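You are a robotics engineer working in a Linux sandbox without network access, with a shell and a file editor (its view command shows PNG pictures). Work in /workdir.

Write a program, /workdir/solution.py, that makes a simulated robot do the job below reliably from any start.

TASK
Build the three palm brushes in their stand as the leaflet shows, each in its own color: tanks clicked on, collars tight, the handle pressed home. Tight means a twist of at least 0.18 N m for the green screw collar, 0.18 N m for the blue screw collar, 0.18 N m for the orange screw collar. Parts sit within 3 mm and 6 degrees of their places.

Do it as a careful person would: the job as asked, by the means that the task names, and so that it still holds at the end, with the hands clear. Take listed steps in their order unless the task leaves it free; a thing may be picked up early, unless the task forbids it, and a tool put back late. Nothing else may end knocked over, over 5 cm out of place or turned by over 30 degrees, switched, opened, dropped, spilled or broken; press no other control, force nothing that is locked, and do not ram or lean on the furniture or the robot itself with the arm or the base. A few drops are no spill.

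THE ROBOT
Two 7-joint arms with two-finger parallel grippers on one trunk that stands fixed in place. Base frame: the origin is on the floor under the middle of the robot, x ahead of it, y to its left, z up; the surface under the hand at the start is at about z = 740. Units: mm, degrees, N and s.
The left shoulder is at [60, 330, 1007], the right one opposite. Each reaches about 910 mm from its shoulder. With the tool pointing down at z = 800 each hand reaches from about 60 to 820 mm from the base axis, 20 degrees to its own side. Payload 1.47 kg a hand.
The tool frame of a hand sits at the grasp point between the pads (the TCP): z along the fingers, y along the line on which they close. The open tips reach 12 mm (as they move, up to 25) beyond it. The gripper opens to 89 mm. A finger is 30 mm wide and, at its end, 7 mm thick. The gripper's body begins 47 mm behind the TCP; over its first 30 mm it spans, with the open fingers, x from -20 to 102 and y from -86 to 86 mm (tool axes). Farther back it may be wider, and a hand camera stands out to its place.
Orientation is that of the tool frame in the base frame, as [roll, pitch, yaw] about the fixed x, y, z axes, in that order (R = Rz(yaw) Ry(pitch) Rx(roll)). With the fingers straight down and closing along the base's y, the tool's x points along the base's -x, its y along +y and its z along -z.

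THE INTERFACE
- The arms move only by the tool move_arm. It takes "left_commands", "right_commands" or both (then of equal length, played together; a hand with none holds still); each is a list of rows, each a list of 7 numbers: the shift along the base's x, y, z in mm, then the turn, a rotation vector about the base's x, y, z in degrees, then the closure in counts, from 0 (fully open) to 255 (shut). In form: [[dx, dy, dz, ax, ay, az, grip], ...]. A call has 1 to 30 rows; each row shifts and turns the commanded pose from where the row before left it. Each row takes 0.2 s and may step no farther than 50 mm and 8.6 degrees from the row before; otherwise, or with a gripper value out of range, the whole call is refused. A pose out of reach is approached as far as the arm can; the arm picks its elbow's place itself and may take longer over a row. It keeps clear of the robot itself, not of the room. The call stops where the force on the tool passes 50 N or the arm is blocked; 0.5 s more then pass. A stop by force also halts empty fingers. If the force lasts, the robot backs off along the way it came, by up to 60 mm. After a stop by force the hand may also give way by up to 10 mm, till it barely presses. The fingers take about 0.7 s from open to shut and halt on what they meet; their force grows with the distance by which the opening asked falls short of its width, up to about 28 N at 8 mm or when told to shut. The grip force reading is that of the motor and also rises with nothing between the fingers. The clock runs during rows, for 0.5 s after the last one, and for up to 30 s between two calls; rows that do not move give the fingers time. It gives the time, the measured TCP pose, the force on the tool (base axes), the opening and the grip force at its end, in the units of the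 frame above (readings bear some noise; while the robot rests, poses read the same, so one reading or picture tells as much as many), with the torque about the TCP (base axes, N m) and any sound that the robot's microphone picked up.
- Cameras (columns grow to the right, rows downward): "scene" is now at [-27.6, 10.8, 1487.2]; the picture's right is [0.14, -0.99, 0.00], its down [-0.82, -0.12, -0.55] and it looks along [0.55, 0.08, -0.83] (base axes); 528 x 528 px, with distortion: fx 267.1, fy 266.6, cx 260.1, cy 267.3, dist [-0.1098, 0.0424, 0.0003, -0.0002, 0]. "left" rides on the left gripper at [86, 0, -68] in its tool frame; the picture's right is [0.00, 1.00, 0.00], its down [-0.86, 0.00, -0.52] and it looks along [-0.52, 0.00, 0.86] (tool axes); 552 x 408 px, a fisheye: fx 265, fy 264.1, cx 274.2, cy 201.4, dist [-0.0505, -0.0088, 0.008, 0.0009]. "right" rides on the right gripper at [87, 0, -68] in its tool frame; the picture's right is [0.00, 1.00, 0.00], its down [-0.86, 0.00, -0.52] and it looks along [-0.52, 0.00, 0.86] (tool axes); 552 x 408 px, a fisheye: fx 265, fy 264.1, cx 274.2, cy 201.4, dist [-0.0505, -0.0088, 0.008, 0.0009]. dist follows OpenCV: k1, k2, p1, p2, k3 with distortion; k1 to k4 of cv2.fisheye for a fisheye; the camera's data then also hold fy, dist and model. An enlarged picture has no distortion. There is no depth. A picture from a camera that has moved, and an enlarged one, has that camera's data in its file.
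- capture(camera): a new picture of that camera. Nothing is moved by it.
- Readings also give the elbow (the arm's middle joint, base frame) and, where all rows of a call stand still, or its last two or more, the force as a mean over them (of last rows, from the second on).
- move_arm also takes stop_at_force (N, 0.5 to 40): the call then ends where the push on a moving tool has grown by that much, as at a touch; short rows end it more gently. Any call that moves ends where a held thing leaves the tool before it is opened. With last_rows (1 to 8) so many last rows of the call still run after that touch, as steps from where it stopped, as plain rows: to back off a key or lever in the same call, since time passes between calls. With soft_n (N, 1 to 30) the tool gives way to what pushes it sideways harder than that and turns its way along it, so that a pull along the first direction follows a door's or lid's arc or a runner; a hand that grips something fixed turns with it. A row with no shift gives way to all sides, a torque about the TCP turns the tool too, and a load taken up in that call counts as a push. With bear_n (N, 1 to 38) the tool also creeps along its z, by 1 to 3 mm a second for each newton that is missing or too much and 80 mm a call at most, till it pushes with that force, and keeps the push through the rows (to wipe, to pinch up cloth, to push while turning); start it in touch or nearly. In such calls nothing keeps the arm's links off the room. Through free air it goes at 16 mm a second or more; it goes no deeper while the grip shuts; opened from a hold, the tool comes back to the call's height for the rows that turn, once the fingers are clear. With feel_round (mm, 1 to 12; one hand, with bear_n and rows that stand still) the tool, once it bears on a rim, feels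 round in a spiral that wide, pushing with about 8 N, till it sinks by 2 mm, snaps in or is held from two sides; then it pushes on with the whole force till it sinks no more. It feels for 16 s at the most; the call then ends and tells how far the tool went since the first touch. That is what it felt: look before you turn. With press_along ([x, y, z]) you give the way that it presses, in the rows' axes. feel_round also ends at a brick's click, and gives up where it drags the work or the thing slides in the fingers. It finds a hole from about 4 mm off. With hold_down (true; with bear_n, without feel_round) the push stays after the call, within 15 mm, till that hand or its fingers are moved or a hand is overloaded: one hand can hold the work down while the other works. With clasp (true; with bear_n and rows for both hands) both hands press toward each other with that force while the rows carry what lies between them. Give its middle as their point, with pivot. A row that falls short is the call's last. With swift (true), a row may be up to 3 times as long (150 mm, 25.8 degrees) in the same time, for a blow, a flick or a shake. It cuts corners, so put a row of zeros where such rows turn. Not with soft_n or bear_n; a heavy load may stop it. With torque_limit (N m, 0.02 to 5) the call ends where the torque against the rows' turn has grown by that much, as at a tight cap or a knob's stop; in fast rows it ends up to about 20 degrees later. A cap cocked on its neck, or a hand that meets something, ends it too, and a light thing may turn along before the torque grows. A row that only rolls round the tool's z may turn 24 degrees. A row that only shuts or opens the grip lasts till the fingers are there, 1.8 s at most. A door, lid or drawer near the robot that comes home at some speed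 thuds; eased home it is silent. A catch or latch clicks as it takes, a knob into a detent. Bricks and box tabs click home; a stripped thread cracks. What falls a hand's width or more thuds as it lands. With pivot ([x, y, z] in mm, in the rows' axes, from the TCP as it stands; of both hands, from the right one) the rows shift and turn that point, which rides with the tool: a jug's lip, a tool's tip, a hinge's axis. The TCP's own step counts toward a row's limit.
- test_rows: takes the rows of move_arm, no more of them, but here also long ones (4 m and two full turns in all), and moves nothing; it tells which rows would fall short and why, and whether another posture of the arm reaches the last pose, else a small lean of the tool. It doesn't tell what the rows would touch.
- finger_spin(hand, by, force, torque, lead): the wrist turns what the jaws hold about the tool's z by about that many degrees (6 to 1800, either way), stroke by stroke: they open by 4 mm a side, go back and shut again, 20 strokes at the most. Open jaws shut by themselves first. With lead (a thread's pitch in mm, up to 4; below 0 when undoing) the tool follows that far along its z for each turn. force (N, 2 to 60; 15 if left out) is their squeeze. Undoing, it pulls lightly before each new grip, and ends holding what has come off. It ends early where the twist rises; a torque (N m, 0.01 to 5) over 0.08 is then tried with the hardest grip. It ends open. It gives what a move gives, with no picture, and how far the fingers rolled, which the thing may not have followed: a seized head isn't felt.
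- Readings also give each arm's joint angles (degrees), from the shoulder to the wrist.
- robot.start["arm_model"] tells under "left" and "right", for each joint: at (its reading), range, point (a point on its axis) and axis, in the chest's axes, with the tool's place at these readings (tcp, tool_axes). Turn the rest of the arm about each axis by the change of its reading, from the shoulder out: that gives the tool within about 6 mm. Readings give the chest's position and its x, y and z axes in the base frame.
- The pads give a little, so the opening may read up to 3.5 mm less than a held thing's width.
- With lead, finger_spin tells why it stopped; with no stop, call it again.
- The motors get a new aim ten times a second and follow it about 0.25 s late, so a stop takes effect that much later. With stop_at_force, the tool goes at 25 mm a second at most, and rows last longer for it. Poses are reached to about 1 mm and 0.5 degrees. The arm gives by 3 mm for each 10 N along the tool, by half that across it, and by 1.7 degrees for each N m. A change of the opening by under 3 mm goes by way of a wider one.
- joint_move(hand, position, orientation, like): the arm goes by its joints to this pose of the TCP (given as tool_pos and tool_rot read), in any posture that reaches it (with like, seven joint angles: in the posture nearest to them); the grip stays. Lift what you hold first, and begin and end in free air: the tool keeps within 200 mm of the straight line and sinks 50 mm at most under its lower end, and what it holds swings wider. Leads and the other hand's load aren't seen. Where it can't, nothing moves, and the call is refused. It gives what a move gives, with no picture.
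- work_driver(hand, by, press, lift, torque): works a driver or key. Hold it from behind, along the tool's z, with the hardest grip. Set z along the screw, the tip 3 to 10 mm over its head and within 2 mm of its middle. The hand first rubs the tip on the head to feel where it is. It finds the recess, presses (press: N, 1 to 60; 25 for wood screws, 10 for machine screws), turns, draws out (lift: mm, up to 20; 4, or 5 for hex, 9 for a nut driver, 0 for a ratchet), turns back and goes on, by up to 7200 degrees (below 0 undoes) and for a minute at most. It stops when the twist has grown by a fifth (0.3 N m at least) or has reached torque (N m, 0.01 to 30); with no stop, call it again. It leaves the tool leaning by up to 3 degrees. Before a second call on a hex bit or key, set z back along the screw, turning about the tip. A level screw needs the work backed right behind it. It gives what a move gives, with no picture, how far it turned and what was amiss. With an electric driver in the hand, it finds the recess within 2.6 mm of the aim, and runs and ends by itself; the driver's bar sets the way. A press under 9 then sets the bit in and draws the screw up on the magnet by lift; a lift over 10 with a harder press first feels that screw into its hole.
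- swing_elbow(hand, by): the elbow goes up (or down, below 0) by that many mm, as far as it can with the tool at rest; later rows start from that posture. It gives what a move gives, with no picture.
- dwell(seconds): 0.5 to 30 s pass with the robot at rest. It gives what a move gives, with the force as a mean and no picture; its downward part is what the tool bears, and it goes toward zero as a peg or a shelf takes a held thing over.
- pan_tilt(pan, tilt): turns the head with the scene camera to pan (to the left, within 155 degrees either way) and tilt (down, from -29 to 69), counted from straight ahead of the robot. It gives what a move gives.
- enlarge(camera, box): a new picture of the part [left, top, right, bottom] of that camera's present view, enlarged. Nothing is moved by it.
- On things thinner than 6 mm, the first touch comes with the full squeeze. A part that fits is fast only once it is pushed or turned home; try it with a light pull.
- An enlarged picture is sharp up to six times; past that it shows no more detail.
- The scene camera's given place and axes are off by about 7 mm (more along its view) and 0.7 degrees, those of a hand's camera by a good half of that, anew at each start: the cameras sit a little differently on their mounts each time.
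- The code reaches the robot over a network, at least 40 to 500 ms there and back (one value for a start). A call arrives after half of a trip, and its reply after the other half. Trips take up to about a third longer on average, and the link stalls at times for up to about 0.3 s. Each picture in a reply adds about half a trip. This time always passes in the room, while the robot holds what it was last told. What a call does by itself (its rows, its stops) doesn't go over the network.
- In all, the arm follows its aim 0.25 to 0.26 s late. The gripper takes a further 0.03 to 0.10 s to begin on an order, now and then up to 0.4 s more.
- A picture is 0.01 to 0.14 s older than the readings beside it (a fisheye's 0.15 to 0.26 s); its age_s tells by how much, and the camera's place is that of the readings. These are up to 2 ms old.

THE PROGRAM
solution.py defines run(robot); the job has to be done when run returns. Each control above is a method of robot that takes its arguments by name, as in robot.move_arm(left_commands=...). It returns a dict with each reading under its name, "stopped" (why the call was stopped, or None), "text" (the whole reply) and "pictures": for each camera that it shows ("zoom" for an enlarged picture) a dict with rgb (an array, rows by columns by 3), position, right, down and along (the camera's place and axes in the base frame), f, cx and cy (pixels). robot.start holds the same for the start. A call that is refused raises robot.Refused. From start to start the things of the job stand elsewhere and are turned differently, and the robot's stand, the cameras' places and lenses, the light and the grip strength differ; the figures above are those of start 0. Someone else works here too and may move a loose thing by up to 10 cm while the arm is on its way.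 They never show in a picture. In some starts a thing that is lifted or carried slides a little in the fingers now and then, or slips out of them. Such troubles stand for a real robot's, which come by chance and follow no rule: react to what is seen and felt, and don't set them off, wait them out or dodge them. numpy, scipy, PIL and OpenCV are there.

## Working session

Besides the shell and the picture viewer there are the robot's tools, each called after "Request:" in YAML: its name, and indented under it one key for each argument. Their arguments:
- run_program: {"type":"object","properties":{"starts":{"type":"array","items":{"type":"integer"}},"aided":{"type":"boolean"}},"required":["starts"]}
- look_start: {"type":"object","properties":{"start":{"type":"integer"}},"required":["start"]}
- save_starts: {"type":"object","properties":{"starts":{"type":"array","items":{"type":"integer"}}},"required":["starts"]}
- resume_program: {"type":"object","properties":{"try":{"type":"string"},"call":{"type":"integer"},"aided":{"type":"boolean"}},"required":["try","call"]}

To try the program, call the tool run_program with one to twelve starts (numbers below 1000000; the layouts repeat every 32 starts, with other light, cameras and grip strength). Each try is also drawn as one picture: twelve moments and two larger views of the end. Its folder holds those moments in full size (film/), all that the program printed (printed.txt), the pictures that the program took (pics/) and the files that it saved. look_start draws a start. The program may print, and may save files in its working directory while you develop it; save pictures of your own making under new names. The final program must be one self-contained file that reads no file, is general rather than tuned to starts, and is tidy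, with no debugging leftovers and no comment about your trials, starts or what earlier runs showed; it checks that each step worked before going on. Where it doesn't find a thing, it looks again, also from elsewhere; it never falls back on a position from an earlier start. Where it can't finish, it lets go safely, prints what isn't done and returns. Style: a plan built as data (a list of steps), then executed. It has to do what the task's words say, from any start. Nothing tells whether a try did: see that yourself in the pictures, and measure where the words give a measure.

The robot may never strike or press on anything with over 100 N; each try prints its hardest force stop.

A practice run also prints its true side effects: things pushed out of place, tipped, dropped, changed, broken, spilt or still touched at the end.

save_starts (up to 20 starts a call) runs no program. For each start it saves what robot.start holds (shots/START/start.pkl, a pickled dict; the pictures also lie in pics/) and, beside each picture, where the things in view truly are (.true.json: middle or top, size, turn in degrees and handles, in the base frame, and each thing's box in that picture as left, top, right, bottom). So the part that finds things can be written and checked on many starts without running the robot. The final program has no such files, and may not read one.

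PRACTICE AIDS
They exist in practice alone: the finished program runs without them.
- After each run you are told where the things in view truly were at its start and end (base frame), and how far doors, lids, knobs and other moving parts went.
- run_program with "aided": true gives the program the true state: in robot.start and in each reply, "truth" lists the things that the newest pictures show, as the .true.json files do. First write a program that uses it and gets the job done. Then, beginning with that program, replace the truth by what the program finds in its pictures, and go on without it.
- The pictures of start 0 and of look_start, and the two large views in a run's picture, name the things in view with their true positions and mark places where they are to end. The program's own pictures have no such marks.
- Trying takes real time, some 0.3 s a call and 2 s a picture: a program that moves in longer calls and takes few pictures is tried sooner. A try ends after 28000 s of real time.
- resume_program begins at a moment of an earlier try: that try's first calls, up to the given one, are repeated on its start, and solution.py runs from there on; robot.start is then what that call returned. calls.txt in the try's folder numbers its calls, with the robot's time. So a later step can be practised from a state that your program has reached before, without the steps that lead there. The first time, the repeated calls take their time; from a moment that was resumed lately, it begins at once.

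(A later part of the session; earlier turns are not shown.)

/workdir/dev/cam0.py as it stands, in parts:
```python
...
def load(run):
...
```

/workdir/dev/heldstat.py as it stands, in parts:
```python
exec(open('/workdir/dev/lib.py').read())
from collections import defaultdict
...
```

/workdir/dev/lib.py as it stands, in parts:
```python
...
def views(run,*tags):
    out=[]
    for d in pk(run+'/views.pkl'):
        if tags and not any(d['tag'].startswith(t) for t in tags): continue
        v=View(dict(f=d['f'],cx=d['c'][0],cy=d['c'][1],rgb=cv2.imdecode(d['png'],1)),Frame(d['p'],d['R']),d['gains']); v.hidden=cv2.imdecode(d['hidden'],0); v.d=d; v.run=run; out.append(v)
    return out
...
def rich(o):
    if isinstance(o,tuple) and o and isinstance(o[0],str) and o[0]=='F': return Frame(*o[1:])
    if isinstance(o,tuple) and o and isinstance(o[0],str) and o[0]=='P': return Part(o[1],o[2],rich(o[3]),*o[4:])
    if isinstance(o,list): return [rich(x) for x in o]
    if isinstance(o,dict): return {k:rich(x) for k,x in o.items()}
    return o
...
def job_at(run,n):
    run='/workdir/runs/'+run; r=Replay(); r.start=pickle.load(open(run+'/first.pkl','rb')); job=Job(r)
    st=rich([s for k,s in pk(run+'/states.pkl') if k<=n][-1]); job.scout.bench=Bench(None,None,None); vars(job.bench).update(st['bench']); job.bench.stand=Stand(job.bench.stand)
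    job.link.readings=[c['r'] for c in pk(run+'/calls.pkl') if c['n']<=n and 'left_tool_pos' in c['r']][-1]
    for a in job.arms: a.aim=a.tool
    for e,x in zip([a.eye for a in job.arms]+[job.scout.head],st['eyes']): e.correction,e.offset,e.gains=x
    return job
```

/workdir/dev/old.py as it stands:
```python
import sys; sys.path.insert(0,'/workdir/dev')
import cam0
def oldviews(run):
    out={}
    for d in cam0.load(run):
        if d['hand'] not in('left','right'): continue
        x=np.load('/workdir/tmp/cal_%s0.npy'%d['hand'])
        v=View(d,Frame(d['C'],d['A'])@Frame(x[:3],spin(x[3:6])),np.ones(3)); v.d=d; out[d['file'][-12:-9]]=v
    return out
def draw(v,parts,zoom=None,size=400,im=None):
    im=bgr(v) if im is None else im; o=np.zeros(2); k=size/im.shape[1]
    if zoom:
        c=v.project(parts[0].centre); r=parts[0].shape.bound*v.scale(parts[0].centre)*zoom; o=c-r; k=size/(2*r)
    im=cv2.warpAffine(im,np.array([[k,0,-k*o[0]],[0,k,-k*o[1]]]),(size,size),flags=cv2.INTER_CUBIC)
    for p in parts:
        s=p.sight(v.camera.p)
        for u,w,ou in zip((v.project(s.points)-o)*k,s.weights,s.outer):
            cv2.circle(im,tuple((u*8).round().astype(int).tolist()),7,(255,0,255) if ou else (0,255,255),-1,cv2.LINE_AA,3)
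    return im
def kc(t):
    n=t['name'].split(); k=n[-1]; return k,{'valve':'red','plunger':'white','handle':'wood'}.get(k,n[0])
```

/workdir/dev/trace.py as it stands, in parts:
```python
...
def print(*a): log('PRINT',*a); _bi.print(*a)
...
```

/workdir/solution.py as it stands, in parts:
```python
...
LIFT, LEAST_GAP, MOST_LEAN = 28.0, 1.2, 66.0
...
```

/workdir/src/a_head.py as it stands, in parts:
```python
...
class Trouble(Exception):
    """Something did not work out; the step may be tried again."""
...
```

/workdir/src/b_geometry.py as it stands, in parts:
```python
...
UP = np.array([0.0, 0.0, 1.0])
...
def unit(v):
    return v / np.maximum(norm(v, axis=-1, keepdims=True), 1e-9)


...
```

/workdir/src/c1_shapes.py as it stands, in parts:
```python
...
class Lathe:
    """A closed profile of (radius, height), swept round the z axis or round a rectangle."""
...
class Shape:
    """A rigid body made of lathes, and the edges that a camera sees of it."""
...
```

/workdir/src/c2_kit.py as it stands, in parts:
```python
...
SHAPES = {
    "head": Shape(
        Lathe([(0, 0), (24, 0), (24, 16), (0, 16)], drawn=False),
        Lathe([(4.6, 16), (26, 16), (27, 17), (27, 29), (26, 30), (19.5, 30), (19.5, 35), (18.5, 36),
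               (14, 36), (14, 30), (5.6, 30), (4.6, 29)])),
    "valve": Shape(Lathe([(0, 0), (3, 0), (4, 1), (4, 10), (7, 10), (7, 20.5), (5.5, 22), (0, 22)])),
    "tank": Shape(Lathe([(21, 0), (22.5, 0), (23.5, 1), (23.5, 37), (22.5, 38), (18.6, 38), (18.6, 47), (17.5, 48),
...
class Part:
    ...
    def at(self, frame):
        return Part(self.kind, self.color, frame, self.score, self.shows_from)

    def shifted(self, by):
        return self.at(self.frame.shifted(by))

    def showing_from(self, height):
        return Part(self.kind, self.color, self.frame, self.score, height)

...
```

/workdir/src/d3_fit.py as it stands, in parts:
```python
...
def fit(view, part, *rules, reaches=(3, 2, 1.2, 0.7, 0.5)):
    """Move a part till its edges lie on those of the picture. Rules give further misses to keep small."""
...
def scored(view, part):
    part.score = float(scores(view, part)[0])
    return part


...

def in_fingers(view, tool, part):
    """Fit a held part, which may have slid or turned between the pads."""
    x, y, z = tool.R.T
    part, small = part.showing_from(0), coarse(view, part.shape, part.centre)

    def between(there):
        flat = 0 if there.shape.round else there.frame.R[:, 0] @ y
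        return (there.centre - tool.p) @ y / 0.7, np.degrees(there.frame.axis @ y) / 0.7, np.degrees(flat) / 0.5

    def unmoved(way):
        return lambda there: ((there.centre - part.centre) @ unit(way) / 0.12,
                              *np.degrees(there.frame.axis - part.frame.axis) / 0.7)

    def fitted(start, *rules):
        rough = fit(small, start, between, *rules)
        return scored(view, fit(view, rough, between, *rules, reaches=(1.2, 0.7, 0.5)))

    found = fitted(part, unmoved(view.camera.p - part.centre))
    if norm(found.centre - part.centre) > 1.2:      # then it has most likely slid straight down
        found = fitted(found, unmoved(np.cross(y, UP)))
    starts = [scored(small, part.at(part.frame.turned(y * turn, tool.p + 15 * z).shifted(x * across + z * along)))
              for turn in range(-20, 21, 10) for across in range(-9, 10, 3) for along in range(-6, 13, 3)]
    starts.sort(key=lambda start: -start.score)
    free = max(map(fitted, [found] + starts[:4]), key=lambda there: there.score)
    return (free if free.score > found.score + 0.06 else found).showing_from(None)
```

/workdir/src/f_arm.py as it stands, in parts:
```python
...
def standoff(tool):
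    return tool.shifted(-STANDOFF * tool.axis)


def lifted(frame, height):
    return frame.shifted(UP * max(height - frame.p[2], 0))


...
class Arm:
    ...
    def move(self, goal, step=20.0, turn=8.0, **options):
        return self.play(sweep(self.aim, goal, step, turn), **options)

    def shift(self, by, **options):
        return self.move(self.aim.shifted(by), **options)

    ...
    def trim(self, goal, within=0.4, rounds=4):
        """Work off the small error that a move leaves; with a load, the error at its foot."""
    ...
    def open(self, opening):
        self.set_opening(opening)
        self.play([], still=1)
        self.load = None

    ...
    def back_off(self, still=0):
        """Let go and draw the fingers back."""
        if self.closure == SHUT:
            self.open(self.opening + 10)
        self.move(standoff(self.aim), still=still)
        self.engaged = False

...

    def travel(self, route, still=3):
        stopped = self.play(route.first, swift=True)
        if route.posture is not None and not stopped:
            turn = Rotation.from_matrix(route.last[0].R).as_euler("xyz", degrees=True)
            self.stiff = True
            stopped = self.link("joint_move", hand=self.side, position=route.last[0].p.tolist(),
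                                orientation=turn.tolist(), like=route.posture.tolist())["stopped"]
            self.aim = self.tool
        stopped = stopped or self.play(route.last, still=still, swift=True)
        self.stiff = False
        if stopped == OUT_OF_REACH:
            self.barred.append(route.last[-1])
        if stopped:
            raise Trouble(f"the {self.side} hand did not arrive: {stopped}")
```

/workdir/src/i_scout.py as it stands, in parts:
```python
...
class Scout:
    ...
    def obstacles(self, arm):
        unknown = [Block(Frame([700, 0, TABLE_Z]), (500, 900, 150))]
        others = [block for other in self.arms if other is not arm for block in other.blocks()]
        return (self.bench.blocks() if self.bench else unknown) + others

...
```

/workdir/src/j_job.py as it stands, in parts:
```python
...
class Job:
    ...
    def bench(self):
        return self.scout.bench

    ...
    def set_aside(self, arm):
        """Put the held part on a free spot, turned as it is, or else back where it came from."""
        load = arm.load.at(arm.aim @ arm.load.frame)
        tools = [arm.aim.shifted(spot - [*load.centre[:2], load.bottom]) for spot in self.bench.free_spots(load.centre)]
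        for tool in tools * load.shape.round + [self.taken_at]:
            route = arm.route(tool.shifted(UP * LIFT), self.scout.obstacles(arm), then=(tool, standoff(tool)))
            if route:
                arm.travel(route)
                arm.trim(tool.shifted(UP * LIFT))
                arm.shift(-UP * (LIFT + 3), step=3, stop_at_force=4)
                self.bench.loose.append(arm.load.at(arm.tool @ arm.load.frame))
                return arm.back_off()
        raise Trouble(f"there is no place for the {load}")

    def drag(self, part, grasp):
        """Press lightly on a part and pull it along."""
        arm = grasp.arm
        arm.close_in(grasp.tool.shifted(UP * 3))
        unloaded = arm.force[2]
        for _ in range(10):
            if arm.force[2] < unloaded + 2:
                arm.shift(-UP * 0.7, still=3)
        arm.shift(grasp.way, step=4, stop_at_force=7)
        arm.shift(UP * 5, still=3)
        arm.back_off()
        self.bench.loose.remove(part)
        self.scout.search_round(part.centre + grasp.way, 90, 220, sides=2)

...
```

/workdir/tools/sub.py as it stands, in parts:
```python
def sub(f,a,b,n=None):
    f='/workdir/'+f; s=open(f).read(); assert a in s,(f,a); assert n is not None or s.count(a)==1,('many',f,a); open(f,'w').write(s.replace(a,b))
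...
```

View /workdir/tmp/m.png

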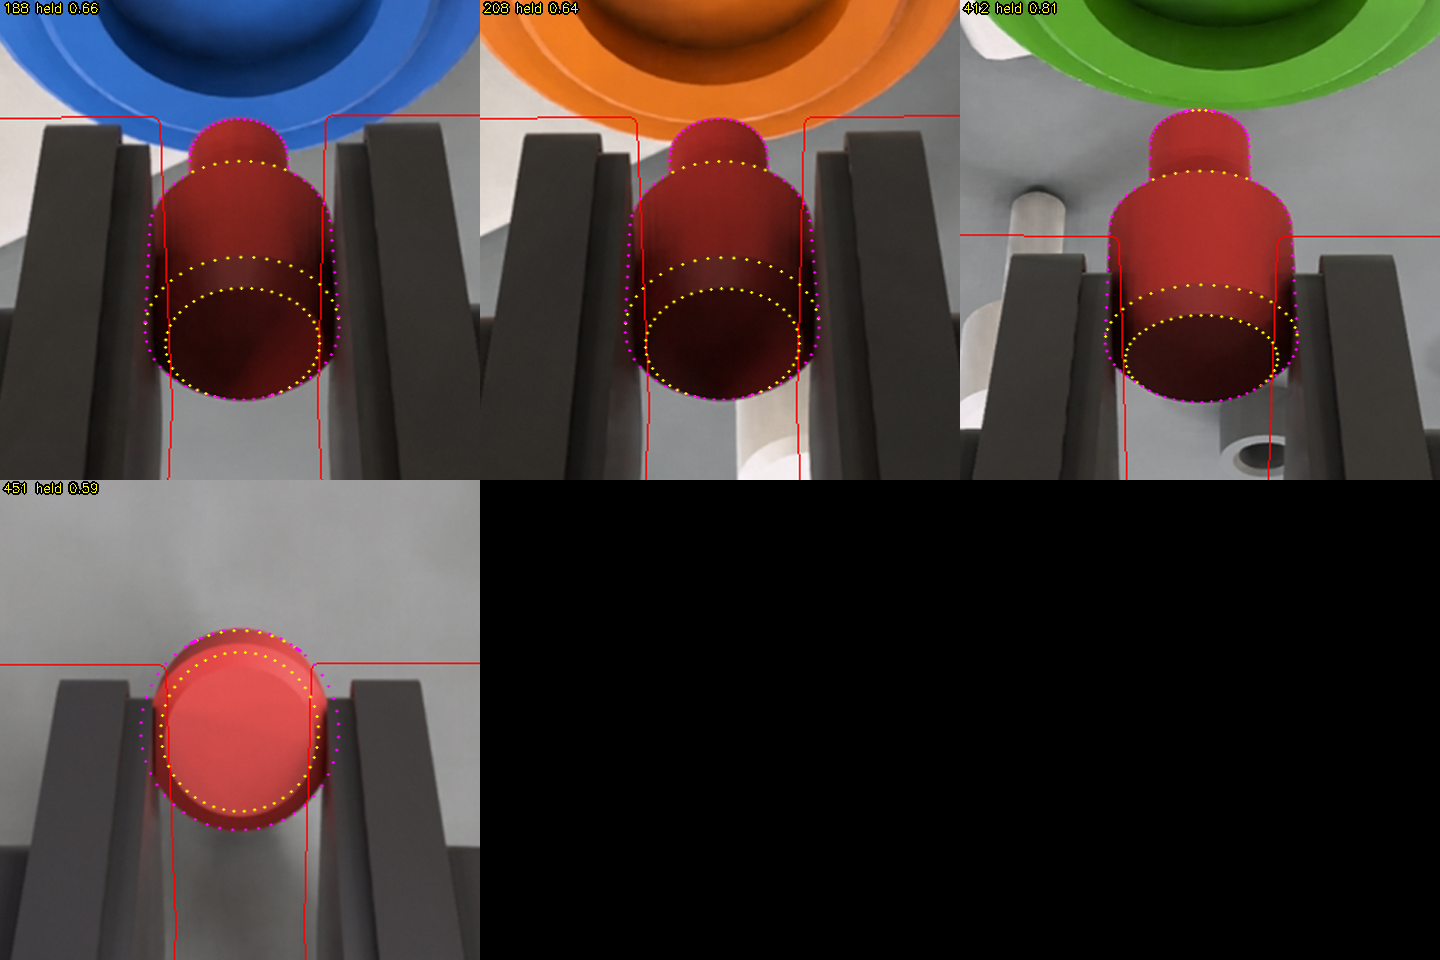

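```bash
cd /workdir && cat tmp/h1.txt | tail -12; ps aux | grep python | head; cat > dev/held2.py <<'E'
exec(open('/workdir/dev/lib.py').read())
src=open('/workdir/src/d3_fit.py').read(); i=src.index('def in_fingers'); s=src[i:]; s=s[:s.rindex('    return')]+'    return found,free\n'; exec(s)
def tr(v,p):
    T=[t for t in v.d['truth'] or [] if kc(t)==(p.kind,p.color)]
    t=min(T,key=lambda t:norm(p.centre-t['centre']),default=None)
    return t if t and norm(p.centre-t['centre'])<15 else None
out=[]
for run in sys.argv[2:]:
    for v in views('/workdir/runs/'+run,'held'):
        seat=rich(v.d['part']); t=tr(v,seat)
        if not t: continue
        tool=rich(v.d['tool']); a,b=in_fingers(v,tool,seat); ray=unit(seat.centre-v.camera.p)
        out.append((run,v.d['n'],seat.kind,a.score,b.score,norm(a.centre-t['centre']),norm(b.centre-t['centre']),norm(seat.centre-t['centre']),(b.centre-a.centre)@ray,(b.centre-t['centre'])@ray,a.tilt,b.tilt,t['tilt']))
pickle.dump(out,open(sys.argv[1],'wb'))
E
python3 dev/held2.py tmp/h1.pk 020_start0 020_start15 020_start39 020_start4 021_start0 021_start11 021_start39 021_start8 022_start0 022_start10 022_start11 &  python3 dev/held2.py tmp/h2.pk 022_start13 022_start3 022_start5 023_start1 023_start2 023_start4 023_start6 023_start9; wait
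python3 - <<'E'
import pickle,numpy as np
o=pickle.load(open('/workdir/tmp/h1.pk','rb'))+pickle.load(open('/workdir/tmp/h2.pk','rb'))
print(len(o))
for r in o:
    if r[4]>r[3]+.045 or r[5]>1.6 or r[7]>2.5: print(*r[:3],*['%s %.2f'%x for x in zip('sa sb ea eb eprior dray bray ta tb tt'.split(),r[3:])])
for k in sorted({r[2] for r in o}): print(k,np.median([r[9] for r in o if r[2]==k]).round(2),np.std([r[9] for r in o if r[2]==k]).round(2))
E
```

```text
022_start0 172 red valve [ 0.9  0.7 -1.4] prior [ 0.5  0.5 -1.9] 0.64 tilt 0.9 0.2 0 view 41
022_start0 193 red valve [-1.3 -0.6  0.7] prior [-1.3 -0.3  0.7] 0.61 tilt 0.6 0.3 3 view 42
022_start0 263 blue tank [0.1 0.  1.6] prior [-0.   0.2  1.6] 0.49 tilt 0.5 0.2 3 view 85
022_start10 206 red valve [-1.2 -0.1  1.2] prior [ 0.  -0.1  0. ] 0.61 tilt 0.8 0.0 2 view 41
022_start10 212 red valve [-1.1 -0.1  1.2] prior [-1.4 -0.4  0.8] 0.63 tilt 0.4 0.3 2 view 41
022_start10 224 red valve [-1.4  0.2  1.6] prior [-1.4  0.3  1.6] 0.61 tilt 0.2 0.2 1 view 41
button 22 mean [ 5.  -0.1  0.1 -0.3  0.  -0.  -0.3] sd [0.5 0.4 0.4 0.5 0.5 0.4 0.4] min score 4.0
collar 16 mean [ 6.9 -0.2  0.1 -0.  -0.1 -0.   0.1] sd [0.6 0.5 0.3 0.4 0.4 0.3 0.6] min score 5.2
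head 23 mean [ 6.9 -0.1  0.1 -0.1 -0.  -0.1 -0. ] sd [0.2 0.4 0.4 0.4 0.5 0.4 0.4] min score 6.5
plunger 28 mean [ 6.1 -0.4  0.1 -0.1 -0.3 -0.1 -0. ] sd [0.9 0.7 0.3 0.6 0.8 0.4 0.6] min score 4.0
tank 19 mean [ 6.3  0.1  0.1 -0.3  0.1 -0.1  0.3] sd [0.7 0.4 0.4 0.7 1.  0.2 1.2] min score 4.9
valve 33 mean [ 6.5 -0.5  0.2  0.2 -0.4  0.1  0.1] sd [0.6 0.5 0.4 0.6 0.6 0.3 0.6] min score 5.5
agent     6199  0.0  0.0   4320  2652 ?        S    22:17   0:00 grep python
304
020_start0 157 valve sa 0.65 sb 0.70 ea 0.16 eb 1.62 eprior 0.20 dray 1.53 bray 1.60 ta 0.78 tb 1.21 tt 2.00
020_start0 275 plunger sa 0.57 sb 0.65 ea 2.12 eb 0.96 eprior 2.76 dray 2.28 bray 0.31 ta 1.31 tb 0.40 tt 1.00
020_start0 343 button sa 0.50 sb 0.46 ea 1.65 eb 3.83 eprior 1.71 dray 5.33 bray 3.73 ta 0.19 tb 6.98 tt 3.00
020_start0 345 button sa 0.46 sb 0.46 ea 4.18 eb 4.77 eprior 4.21 dray 0.62 bray 4.63 ta 0.50 tb 0.30 tt 6.00
020_start15 156 valve sa 0.61 sb 0.66 ea 0.37 eb 2.10 eprior 0.63 dray 1.91 bray 2.08 ta 0.50 tb 1.39 tt 2.00
020_start39 189 valve sa 0.60 sb 0.66 ea 0.56 eb 1.38 eprior 0.42 dray 1.66 bray 1.30 ta 0.69 tb 1.83 tt 2.00
020_start39 289 plunger sa 0.39 sb 0.46 ea 2.63 eb 0.87 eprior 2.68 dray 3.12 bray 0.53 ta 0.52 tb 3.84 tt 4.00
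020_start4 108 valve sa 0.71 sb 0.77 ea 0.54 eb 1.65 eprior 0.44 dray 1.58 bray 1.54 ta 0.53 tb 0.71 tt 1.00
020_start4 118 valve sa 0.71 sb 0.77 ea 1.14 eb 2.31 eprior 1.35 dray 1.27 bray 2.21 ta 0.54 tb 0.32 tt 0.00
020_start4 138 valve sa 0.75 sb 0.76 ea 1.97 eb 2.30 eprior 1.90 dray 0.35 bray 2.18 ta 0.22 tb 0.52 tt 0.00
020_start4 173 valve sa 0.69 sb 0.74 ea 1.00 eb 2.58 eprior 1.13 dray 1.66 bray 2.55 ta 0.59 tb 1.94 tt 2.00
020_start4 294 button sa 0.57 sb 0.63 ea 1.79 eb 0.81 eprior 2.16 dray 1.34 bray -0.25 ta 0.09 tb 0.18 tt 0.00
021_start0 209 valve sa 0.40 sb 0.58 ea 0.39 eb 0.33 eprior 0.81 dray -0.11 bray 0.21 ta 0.30 tb 1.31 tt 3.00
021_start0 252 tank sa 0.58 sb 0.70 ea 1.01 eb 0.92 eprior 1.30 dray -1.73 bray -0.79 ta 0.50 tb 1.24 tt 1.00
021_start11 267 valve sa 0.55 sb 0.66 ea 0.69 eb 1.40 eprior 0.66 dray 1.85 bray 1.27 ta 0.72 tb 1.83 tt 3.00
021_start11 313 tank sa 0.44 sb 0.66 ea 2.27 eb 0.83 eprior 2.88 dray -2.75 bray -0.83 ta 0.71 tb 0.30 tt 0.00
021_start39 160 valve sa 0.60 sb 0.65 ea 0.79 eb 1.56 eprior 0.53 dray 1.47 bray 1.33 ta 0.81 tb 2.21 tt 3.00
021_start39 245 tank sa 0.47 sb 0.59 ea 1.86 eb 0.92 eprior 0.71 dray -2.12 bray -0.71 ta 0.35 tb 0.62 tt 0.00
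021_start8 165 valve sa 0.60 sb 0.66 ea 0.42 eb 1.14 eprior 0.65 dray 1.47 bray 1.11 ta 0.69 tb 1.03 tt 2.00
021_start8 268 tank sa 0.53 sb 0.63 ea 0.71 eb 1.04 eprior 0.53 dray -1.51 bray -1.04 ta 0.25 tb 0.75 tt 0.00
021_start8 367 plunger sa 0.55 sb 0.71 ea 2.10 eb 1.09 eprior 2.29 dray -0.60 bray 0.67 ta 0.23 tb 5.98 tt 5.00
021_start8 399 plunger sa 0.55 sb 0.44 ea 4.07 eb 0.73 eprior 4.11 dray -3.58 bray 0.47 ta 0.25 tb 4.52 tt 4.00
022_start0 172 valve sa 0.65 sb 0.68 ea 1.83 eb 1.24 eprior 1.99 dray 2.68 bray 1.01 ta 0.89 tb 0.62 tt 0.00
022_start0 260 tank sa 0.19 sb 0.47 ea 4.10 eb 0.85 eprior 5.35 dray 0.80 bray 0.55 ta 0.73 tb 2.03 tt 2.00
022_start0 263 tank sa 0.49 sb 0.50 ea 1.65 eb 1.23 eprior 1.61 dray -0.74 bray 0.32 ta 0.50 tb 0.29 tt 3.00
022_start10 194 valve sa 0.57 sb 0.62 ea 0.81 eb 2.51 eprior 0.83 dray 1.74 bray 2.49 ta 0.66 tb 1.46 tt 3.00
022_start10 203 valve sa 0.55 sb 0.61 ea 0.20 eb 1.74 eprior 0.24 dray 1.65 bray 1.74 ta 0.55 tb 0.98 tt 2.00
022_start10 206 valve sa 0.55 sb 0.61 ea 0.18 eb 1.76 eprior 0.11 dray 1.74 bray 1.75 ta 0.32 tb 0.85 tt 2.00
022_start10 224 valve sa 0.61 sb 0.61 ea 2.12 eb 2.15 eprior 2.13 dray 0.03 bray 2.14 ta 0.23 tb 0.20 tt 1.00
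022_start10 340 tank sa 0.54 sb 0.60 ea 0.84 eb 15.93 eprior 0.54 dray 15.81 bray 15.90 ta 88.73 tb 91.02 tt 90.00
022_start10 605 collar sa 0.43 sb 0.73 ea 1.34 eb 0.42 eprior 0.70 dray 1.45 bray 0.32 ta 0.88 tb 8.51 tt 8.00
022_start11 611 button sa 0.50 sb 0.57 ea 0.97 eb 0.83 eprior 1.10 dray 1.14 bray 0.44 ta 0.22 tb 9.49 tt 8.00
022_start11 664 collar sa 0.52 sb 0.57 ea 0.33 eb 1.21 eprior 0.54 dray 0.94 bray 1.19 ta 0.58 tb 1.16 tt 1.00
022_start13 160 valve sa 0.64 sb 0.69 ea 1.23 eb 1.83 eprior 1.67 dray 2.90 bray 1.79 ta 1.11 tb 0.46 tt 1.00
022_start13 482 collar sa 0.60 sb 0.68 ea 0.45 eb 1.46 eprior 2.65 dray 1.59 bray 1.37 ta 0.36 tb 0.80 tt 0.00
022_start3 225 tank sa 0.56 sb 0.63 ea 0.94 eb 1.69 eprior 1.09 dray -1.86 bray -1.30 ta 179.30 tb 178.06 tt 179.00
022_start3 268 tank sa 0.66 sb 0.67 ea 1.71 eb 2.22 eprior 0.47 dray 1.13 bray 1.18 ta 0.39 tb 2.85 tt 1.00
022_start5 188 valve sa 0.59 sb 0.66 ea 0.54 eb 2.05 eprior 0.83 dray 2.10 bray 1.97 ta 0.74 tb 0.71 tt 1.00
022_start5 208 valve sa 0.58 sb 0.64 ea 0.57 eb 2.65 eprior 0.49 dray 2.19 bray 2.61 ta 0.65 tb 0.72 tt 1.00
022_start5 214 valve sa 0.65 sb 0.65 ea 2.21 eb 2.07 eprior 2.10 dray -0.15 bray 1.91 ta 0.37 tb 0.35 tt 0.00
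022_start5 217 valve sa 0.66 sb 0.66 ea 2.18 eb 1.91 eprior 2.30 dray -0.28 bray 1.79 ta 0.37 tb 0.34 tt 0.00
022_start5 347 plunger sa 0.49 sb 0.59 ea 1.63 eb 1.03 eprior 1.82 dray 2.25 bray 0.79 ta 0.22 tb 0.67 tt 1.00
022_start5 443 collar sa 0.67 sb 0.72 ea 0.73 eb 1.17 eprior 0.53 dray 1.39 bray 1.03 ta 0.71 tb 0.14 tt 1.00
023_start1 412 valve sa 0.73 sb 0.81 ea 1.22 eb 1.65 eprior 1.28 dray 2.02 bray 1.33 ta 0.52 tb 0.58 tt 1.00
023_start1 421 valve sa 0.80 sb 0.80 ea 1.81 eb 1.62 eprior 1.98 dray -0.27 bray 1.07 ta 0.20 tb 0.13 tt 0.00
023_start1 424 valve sa 0.81 sb 0.81 ea 1.67 eb 1.34 eprior 1.68 dray -0.34 bray 1.26 ta 0.27 tb 0.13 tt 0.00
023_start2 682 valve sa 0.51 sb 0.60 ea 0.56 eb 1.23 eprior 0.94 dray 1.39 bray 1.05 ta 0.55 tb 1.87 tt 3.00
023_start4 1078 valve sa 0.60 sb 0.66 ea 0.37 eb 1.86 eprior 0.93 dray 1.73 bray 1.82 ta 0.62 tb 0.73 tt 1.00
023_start6 350 valve sa 0.78 sb 0.78 ea 2.06 eb 1.81 eprior 2.14 dray -0.24 bray 1.76 ta 0.38 tb 0.65 tt 1.00
023_start6 448 valve sa 0.64 sb 0.67 ea 0.44 eb 1.81 eprior 3.30 dray 2.04 bray 1.78 ta 89.30 tb 90.52 tt 90.00
023_start9 451 valve sa 0.52 sb 0.59 ea 1.14 eb 5.27 eprior 1.02 dray -4.30 bray -5.19 ta 0.89 tb 5.57 tt 0.00
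button 0.61 1.41
collar 0.74 0.61
head 0.06 0.39
plunger 0.51 1.0
tank -0.46 3.94
valve 1.54 1.9
```

```bash
cd /workdir && cat > dev/vprof.py <<'E'
exec(open('/workdir/dev/lib.py').read())
def tr(v,p):
    T=[t for t in v.d['truth'] or [] if kc(t)==(p.kind,p.color)]
    t=min(T,key=lambda t:norm(p.centre-t['centre']),default=None)
    return t if t and norm(p.centre-t['centre'])<15 else None
V=[]
for run in '020_start4 021_start11 021_start8 022_start10 022_start13 022_start5 023_start1 023_start6 023_start9'.split():
    for v in views('/workdir/runs/'+run,'held'):
        p=rich(v.d['found']); t=tr(v,p)
        if t and p.kind=='valve' and v.d['n']!=451: V.append((v,p,t))
V=V[::2]; print(len(V))
for rs,cs,rh,ch in [(4,1,7,1.5),(3.9,1,7,1.5),(3.8,1,7,1.5),(4,1.25,7,1.5),(4,1.5,7,1.5),(4,1.8,7,1.5),(4,1,7,1.8),(4,1,7,2),(4,1,6.9,1.5),(4,1.5,6.9,1.5)]:
    SHAPES['valve']=Shape(Lathe([(0,0),(rs-cs,0),(rs,cs),(rs,10),(rh,10),(rh,22-ch),(rh-ch,22),(0,22)]))
    o=[]
    for v,p,t in V:
        q=scored(v,fit(v,p.at(p.frame).showing_from(0),reaches=(1.2,.7,.5,.5))); o.append((q.score,(q.centre-t['centre'])@unit(q.centre-v.camera.p)))
    o=np.array(o); print(rs,cs,rh,ch,'%.3f %.2f %.2f'%(o[:,0].mean(),np.median(o[:,1]),o[:,1].std()))
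E
python3 dev/vprof.py
```

```text
26
4 1 7 1.5 0.706 1.76 0.51
3.9 1 7 1.5 0.703 1.56 0.82
3.8 1 7 1.5 0.689 1.61 1.15
4 1.25 7 1.5 0.700 1.70 0.63
4 1.5 7 1.5 0.689 1.56 0.88
4 1.8 7 1.5 0.677 1.41 1.13
4 1 7 1.8 0.690 0.47 0.52
4 1 7 2 0.681 -0.30 0.62
4 1 6.9 1.5 0.710 0.67 0.53
4 1.5 6.9 1.5 0.688 0.71 0.62
```

```bash
cd /workdir && sed -i 's/^for rs,cs,rh,ch in .*/for rs,cs,rh,ch in [(4,1,6.9,1.6),(3.95,1,6.9,1.6),(4,1,6.85,1.5),(3.95,1,6.85,1.5),(4,1,6.8,1.4),(4,1,6.8,1.5),(3.9,.9,6.85,1.5)]:/' dev/vprof.py && python3 dev/vprof.py
```

```text
26
4 1 6.9 1.6 0.703 0.26 0.57
3.95 1 6.9 1.6 0.707 0.14 0.56
4 1 6.85 1.5 0.709 0.17 0.60
3.95 1 6.85 1.5 0.711 0.03 0.58
4 1 6.8 1.4 0.711 0.16 0.63
4 1 6.8 1.5 0.709 -0.40 0.72
3.9 0.9 6.85 1.5 0.713 -0.01 0.65
```

```bash
cd /workdir && python3 - <<'E'
exec(open('tools/sub.py').read())
sub('src/c2_kit.py',"(4, 10), (7, 10), (7, 20.5), (5.5, 22), (0, 22)","(4, 10), (6.85, 10), (6.85, 20.5), (5.35, 22), (0, 22)")
sub('src/d3_fit.py',"    return (free if free.score > found.score + 0.06 else found).showing_from(None)",
"""    doubt = 0.055 + 0.002 * ((free.centre - found.centre) @ unit(view.camera.p - part.centre)) ** 2
    return (free if free.score > found.score + doubt else found).showing_from(None)""")
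between('src/j_job.py',"        for tool in tools * load.shape.round + [self.taken_at]:","    def drag(self",
'''        for tool in tools * load.shape.round + [self.taken_at]:
            route = arm.route(tool.shifted(UP * LIFT), self.scout.obstacles(arm), then=(tool, standoff(tool)))
            if route:
                arm.travel(route)
                break
        else:
            arm.feel_way(tool.shifted(UP * LIFT))
        arm.trim(tool.shifted(UP * LIFT))
        arm.shift(-UP * (LIFT + 3), step=3, stop_at_force=4)
        self.bench.loose.append(arm.load.at(arm.tool @ arm.load.frame))
        arm.back_off()

''')
sub('src/f_arm.py',"    def travel(self, route, still=3):",'''    def feel_way(self, goal):
        """Go slowly to a goal to which no route is known, stopping at a touch."""
        height = max(self.aim.p[2], goal.p[2]) + min(norm((goal.p - self.aim.p)[:2]), 120)
        if any(self.move(frame, step=10, stop_at_force=4) for frame in (lifted(self.aim, height), lifted(goal, height), goal)):
            raise Trouble(f"the {self.side} hand met something")

    def travel(self, route, still=3):''')
E
cat tools/sub.py; sed -n 48,75p src/j_job.py; tools/build.sh dev/hook.py dev/trace.py; df -h /workdir | tail -1
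```

```text
def sub(f,a,b,n=None):
    f='/workdir/'+f; s=open(f).read(); assert a in s,(f,a); assert n is not None or s.count(a)==1,('many',f,a); open(f,'w').write(s.replace(a,b))
def between(f,a,b,new):
    f='/workdir/'+f; s=open(f).read(); i=s.index(a); j=s.index(b,i+1) if b else len(s); open(f,'w').write(s[:i]+new+s[j:])
                    if grasp.blind or looks > 2:
                        return part, grasp
                    break
            else:
                return part, None
            part = self.scout.examine(arm, part)

    def set_aside(self, arm):
        """Put the held part on a free spot, turned as it is, or else back where it came from."""
        load = arm.load.at(arm.aim @ arm.load.frame)
        tools = [arm.aim.shifted(spot - [*load.centre[:2], load.bottom]) for spot in self.bench.free_spots(load.centre)]
        for tool in tools * load.shape.round + [self.taken_at]:
            route = arm.route(tool.shifted(UP * LIFT), self.scout.obstacles(arm), then=(tool, standoff(tool)))
            if route:
                arm.travel(route)
                break
        else:
            arm.feel_way(tool.shifted(UP * LIFT))
        arm.trim(tool.shifted(UP * LIFT))
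        arm.shift(-UP * (LIFT + 3), step=3, stop_at_force=4)
        self.bench.loose.append(arm.load.at(arm.tool @ arm.load.frame))
        arm.back_off()

    def drag(self, part, grasp):
        """Press lightly on a part and pull it along."""
        arm = grasp.arm
        arm.close_in(grasp.tool.shifted(UP * 3))
        unloaded = arm.force[2]
/dev/vda        252G  3.6G   78G   5% /
```

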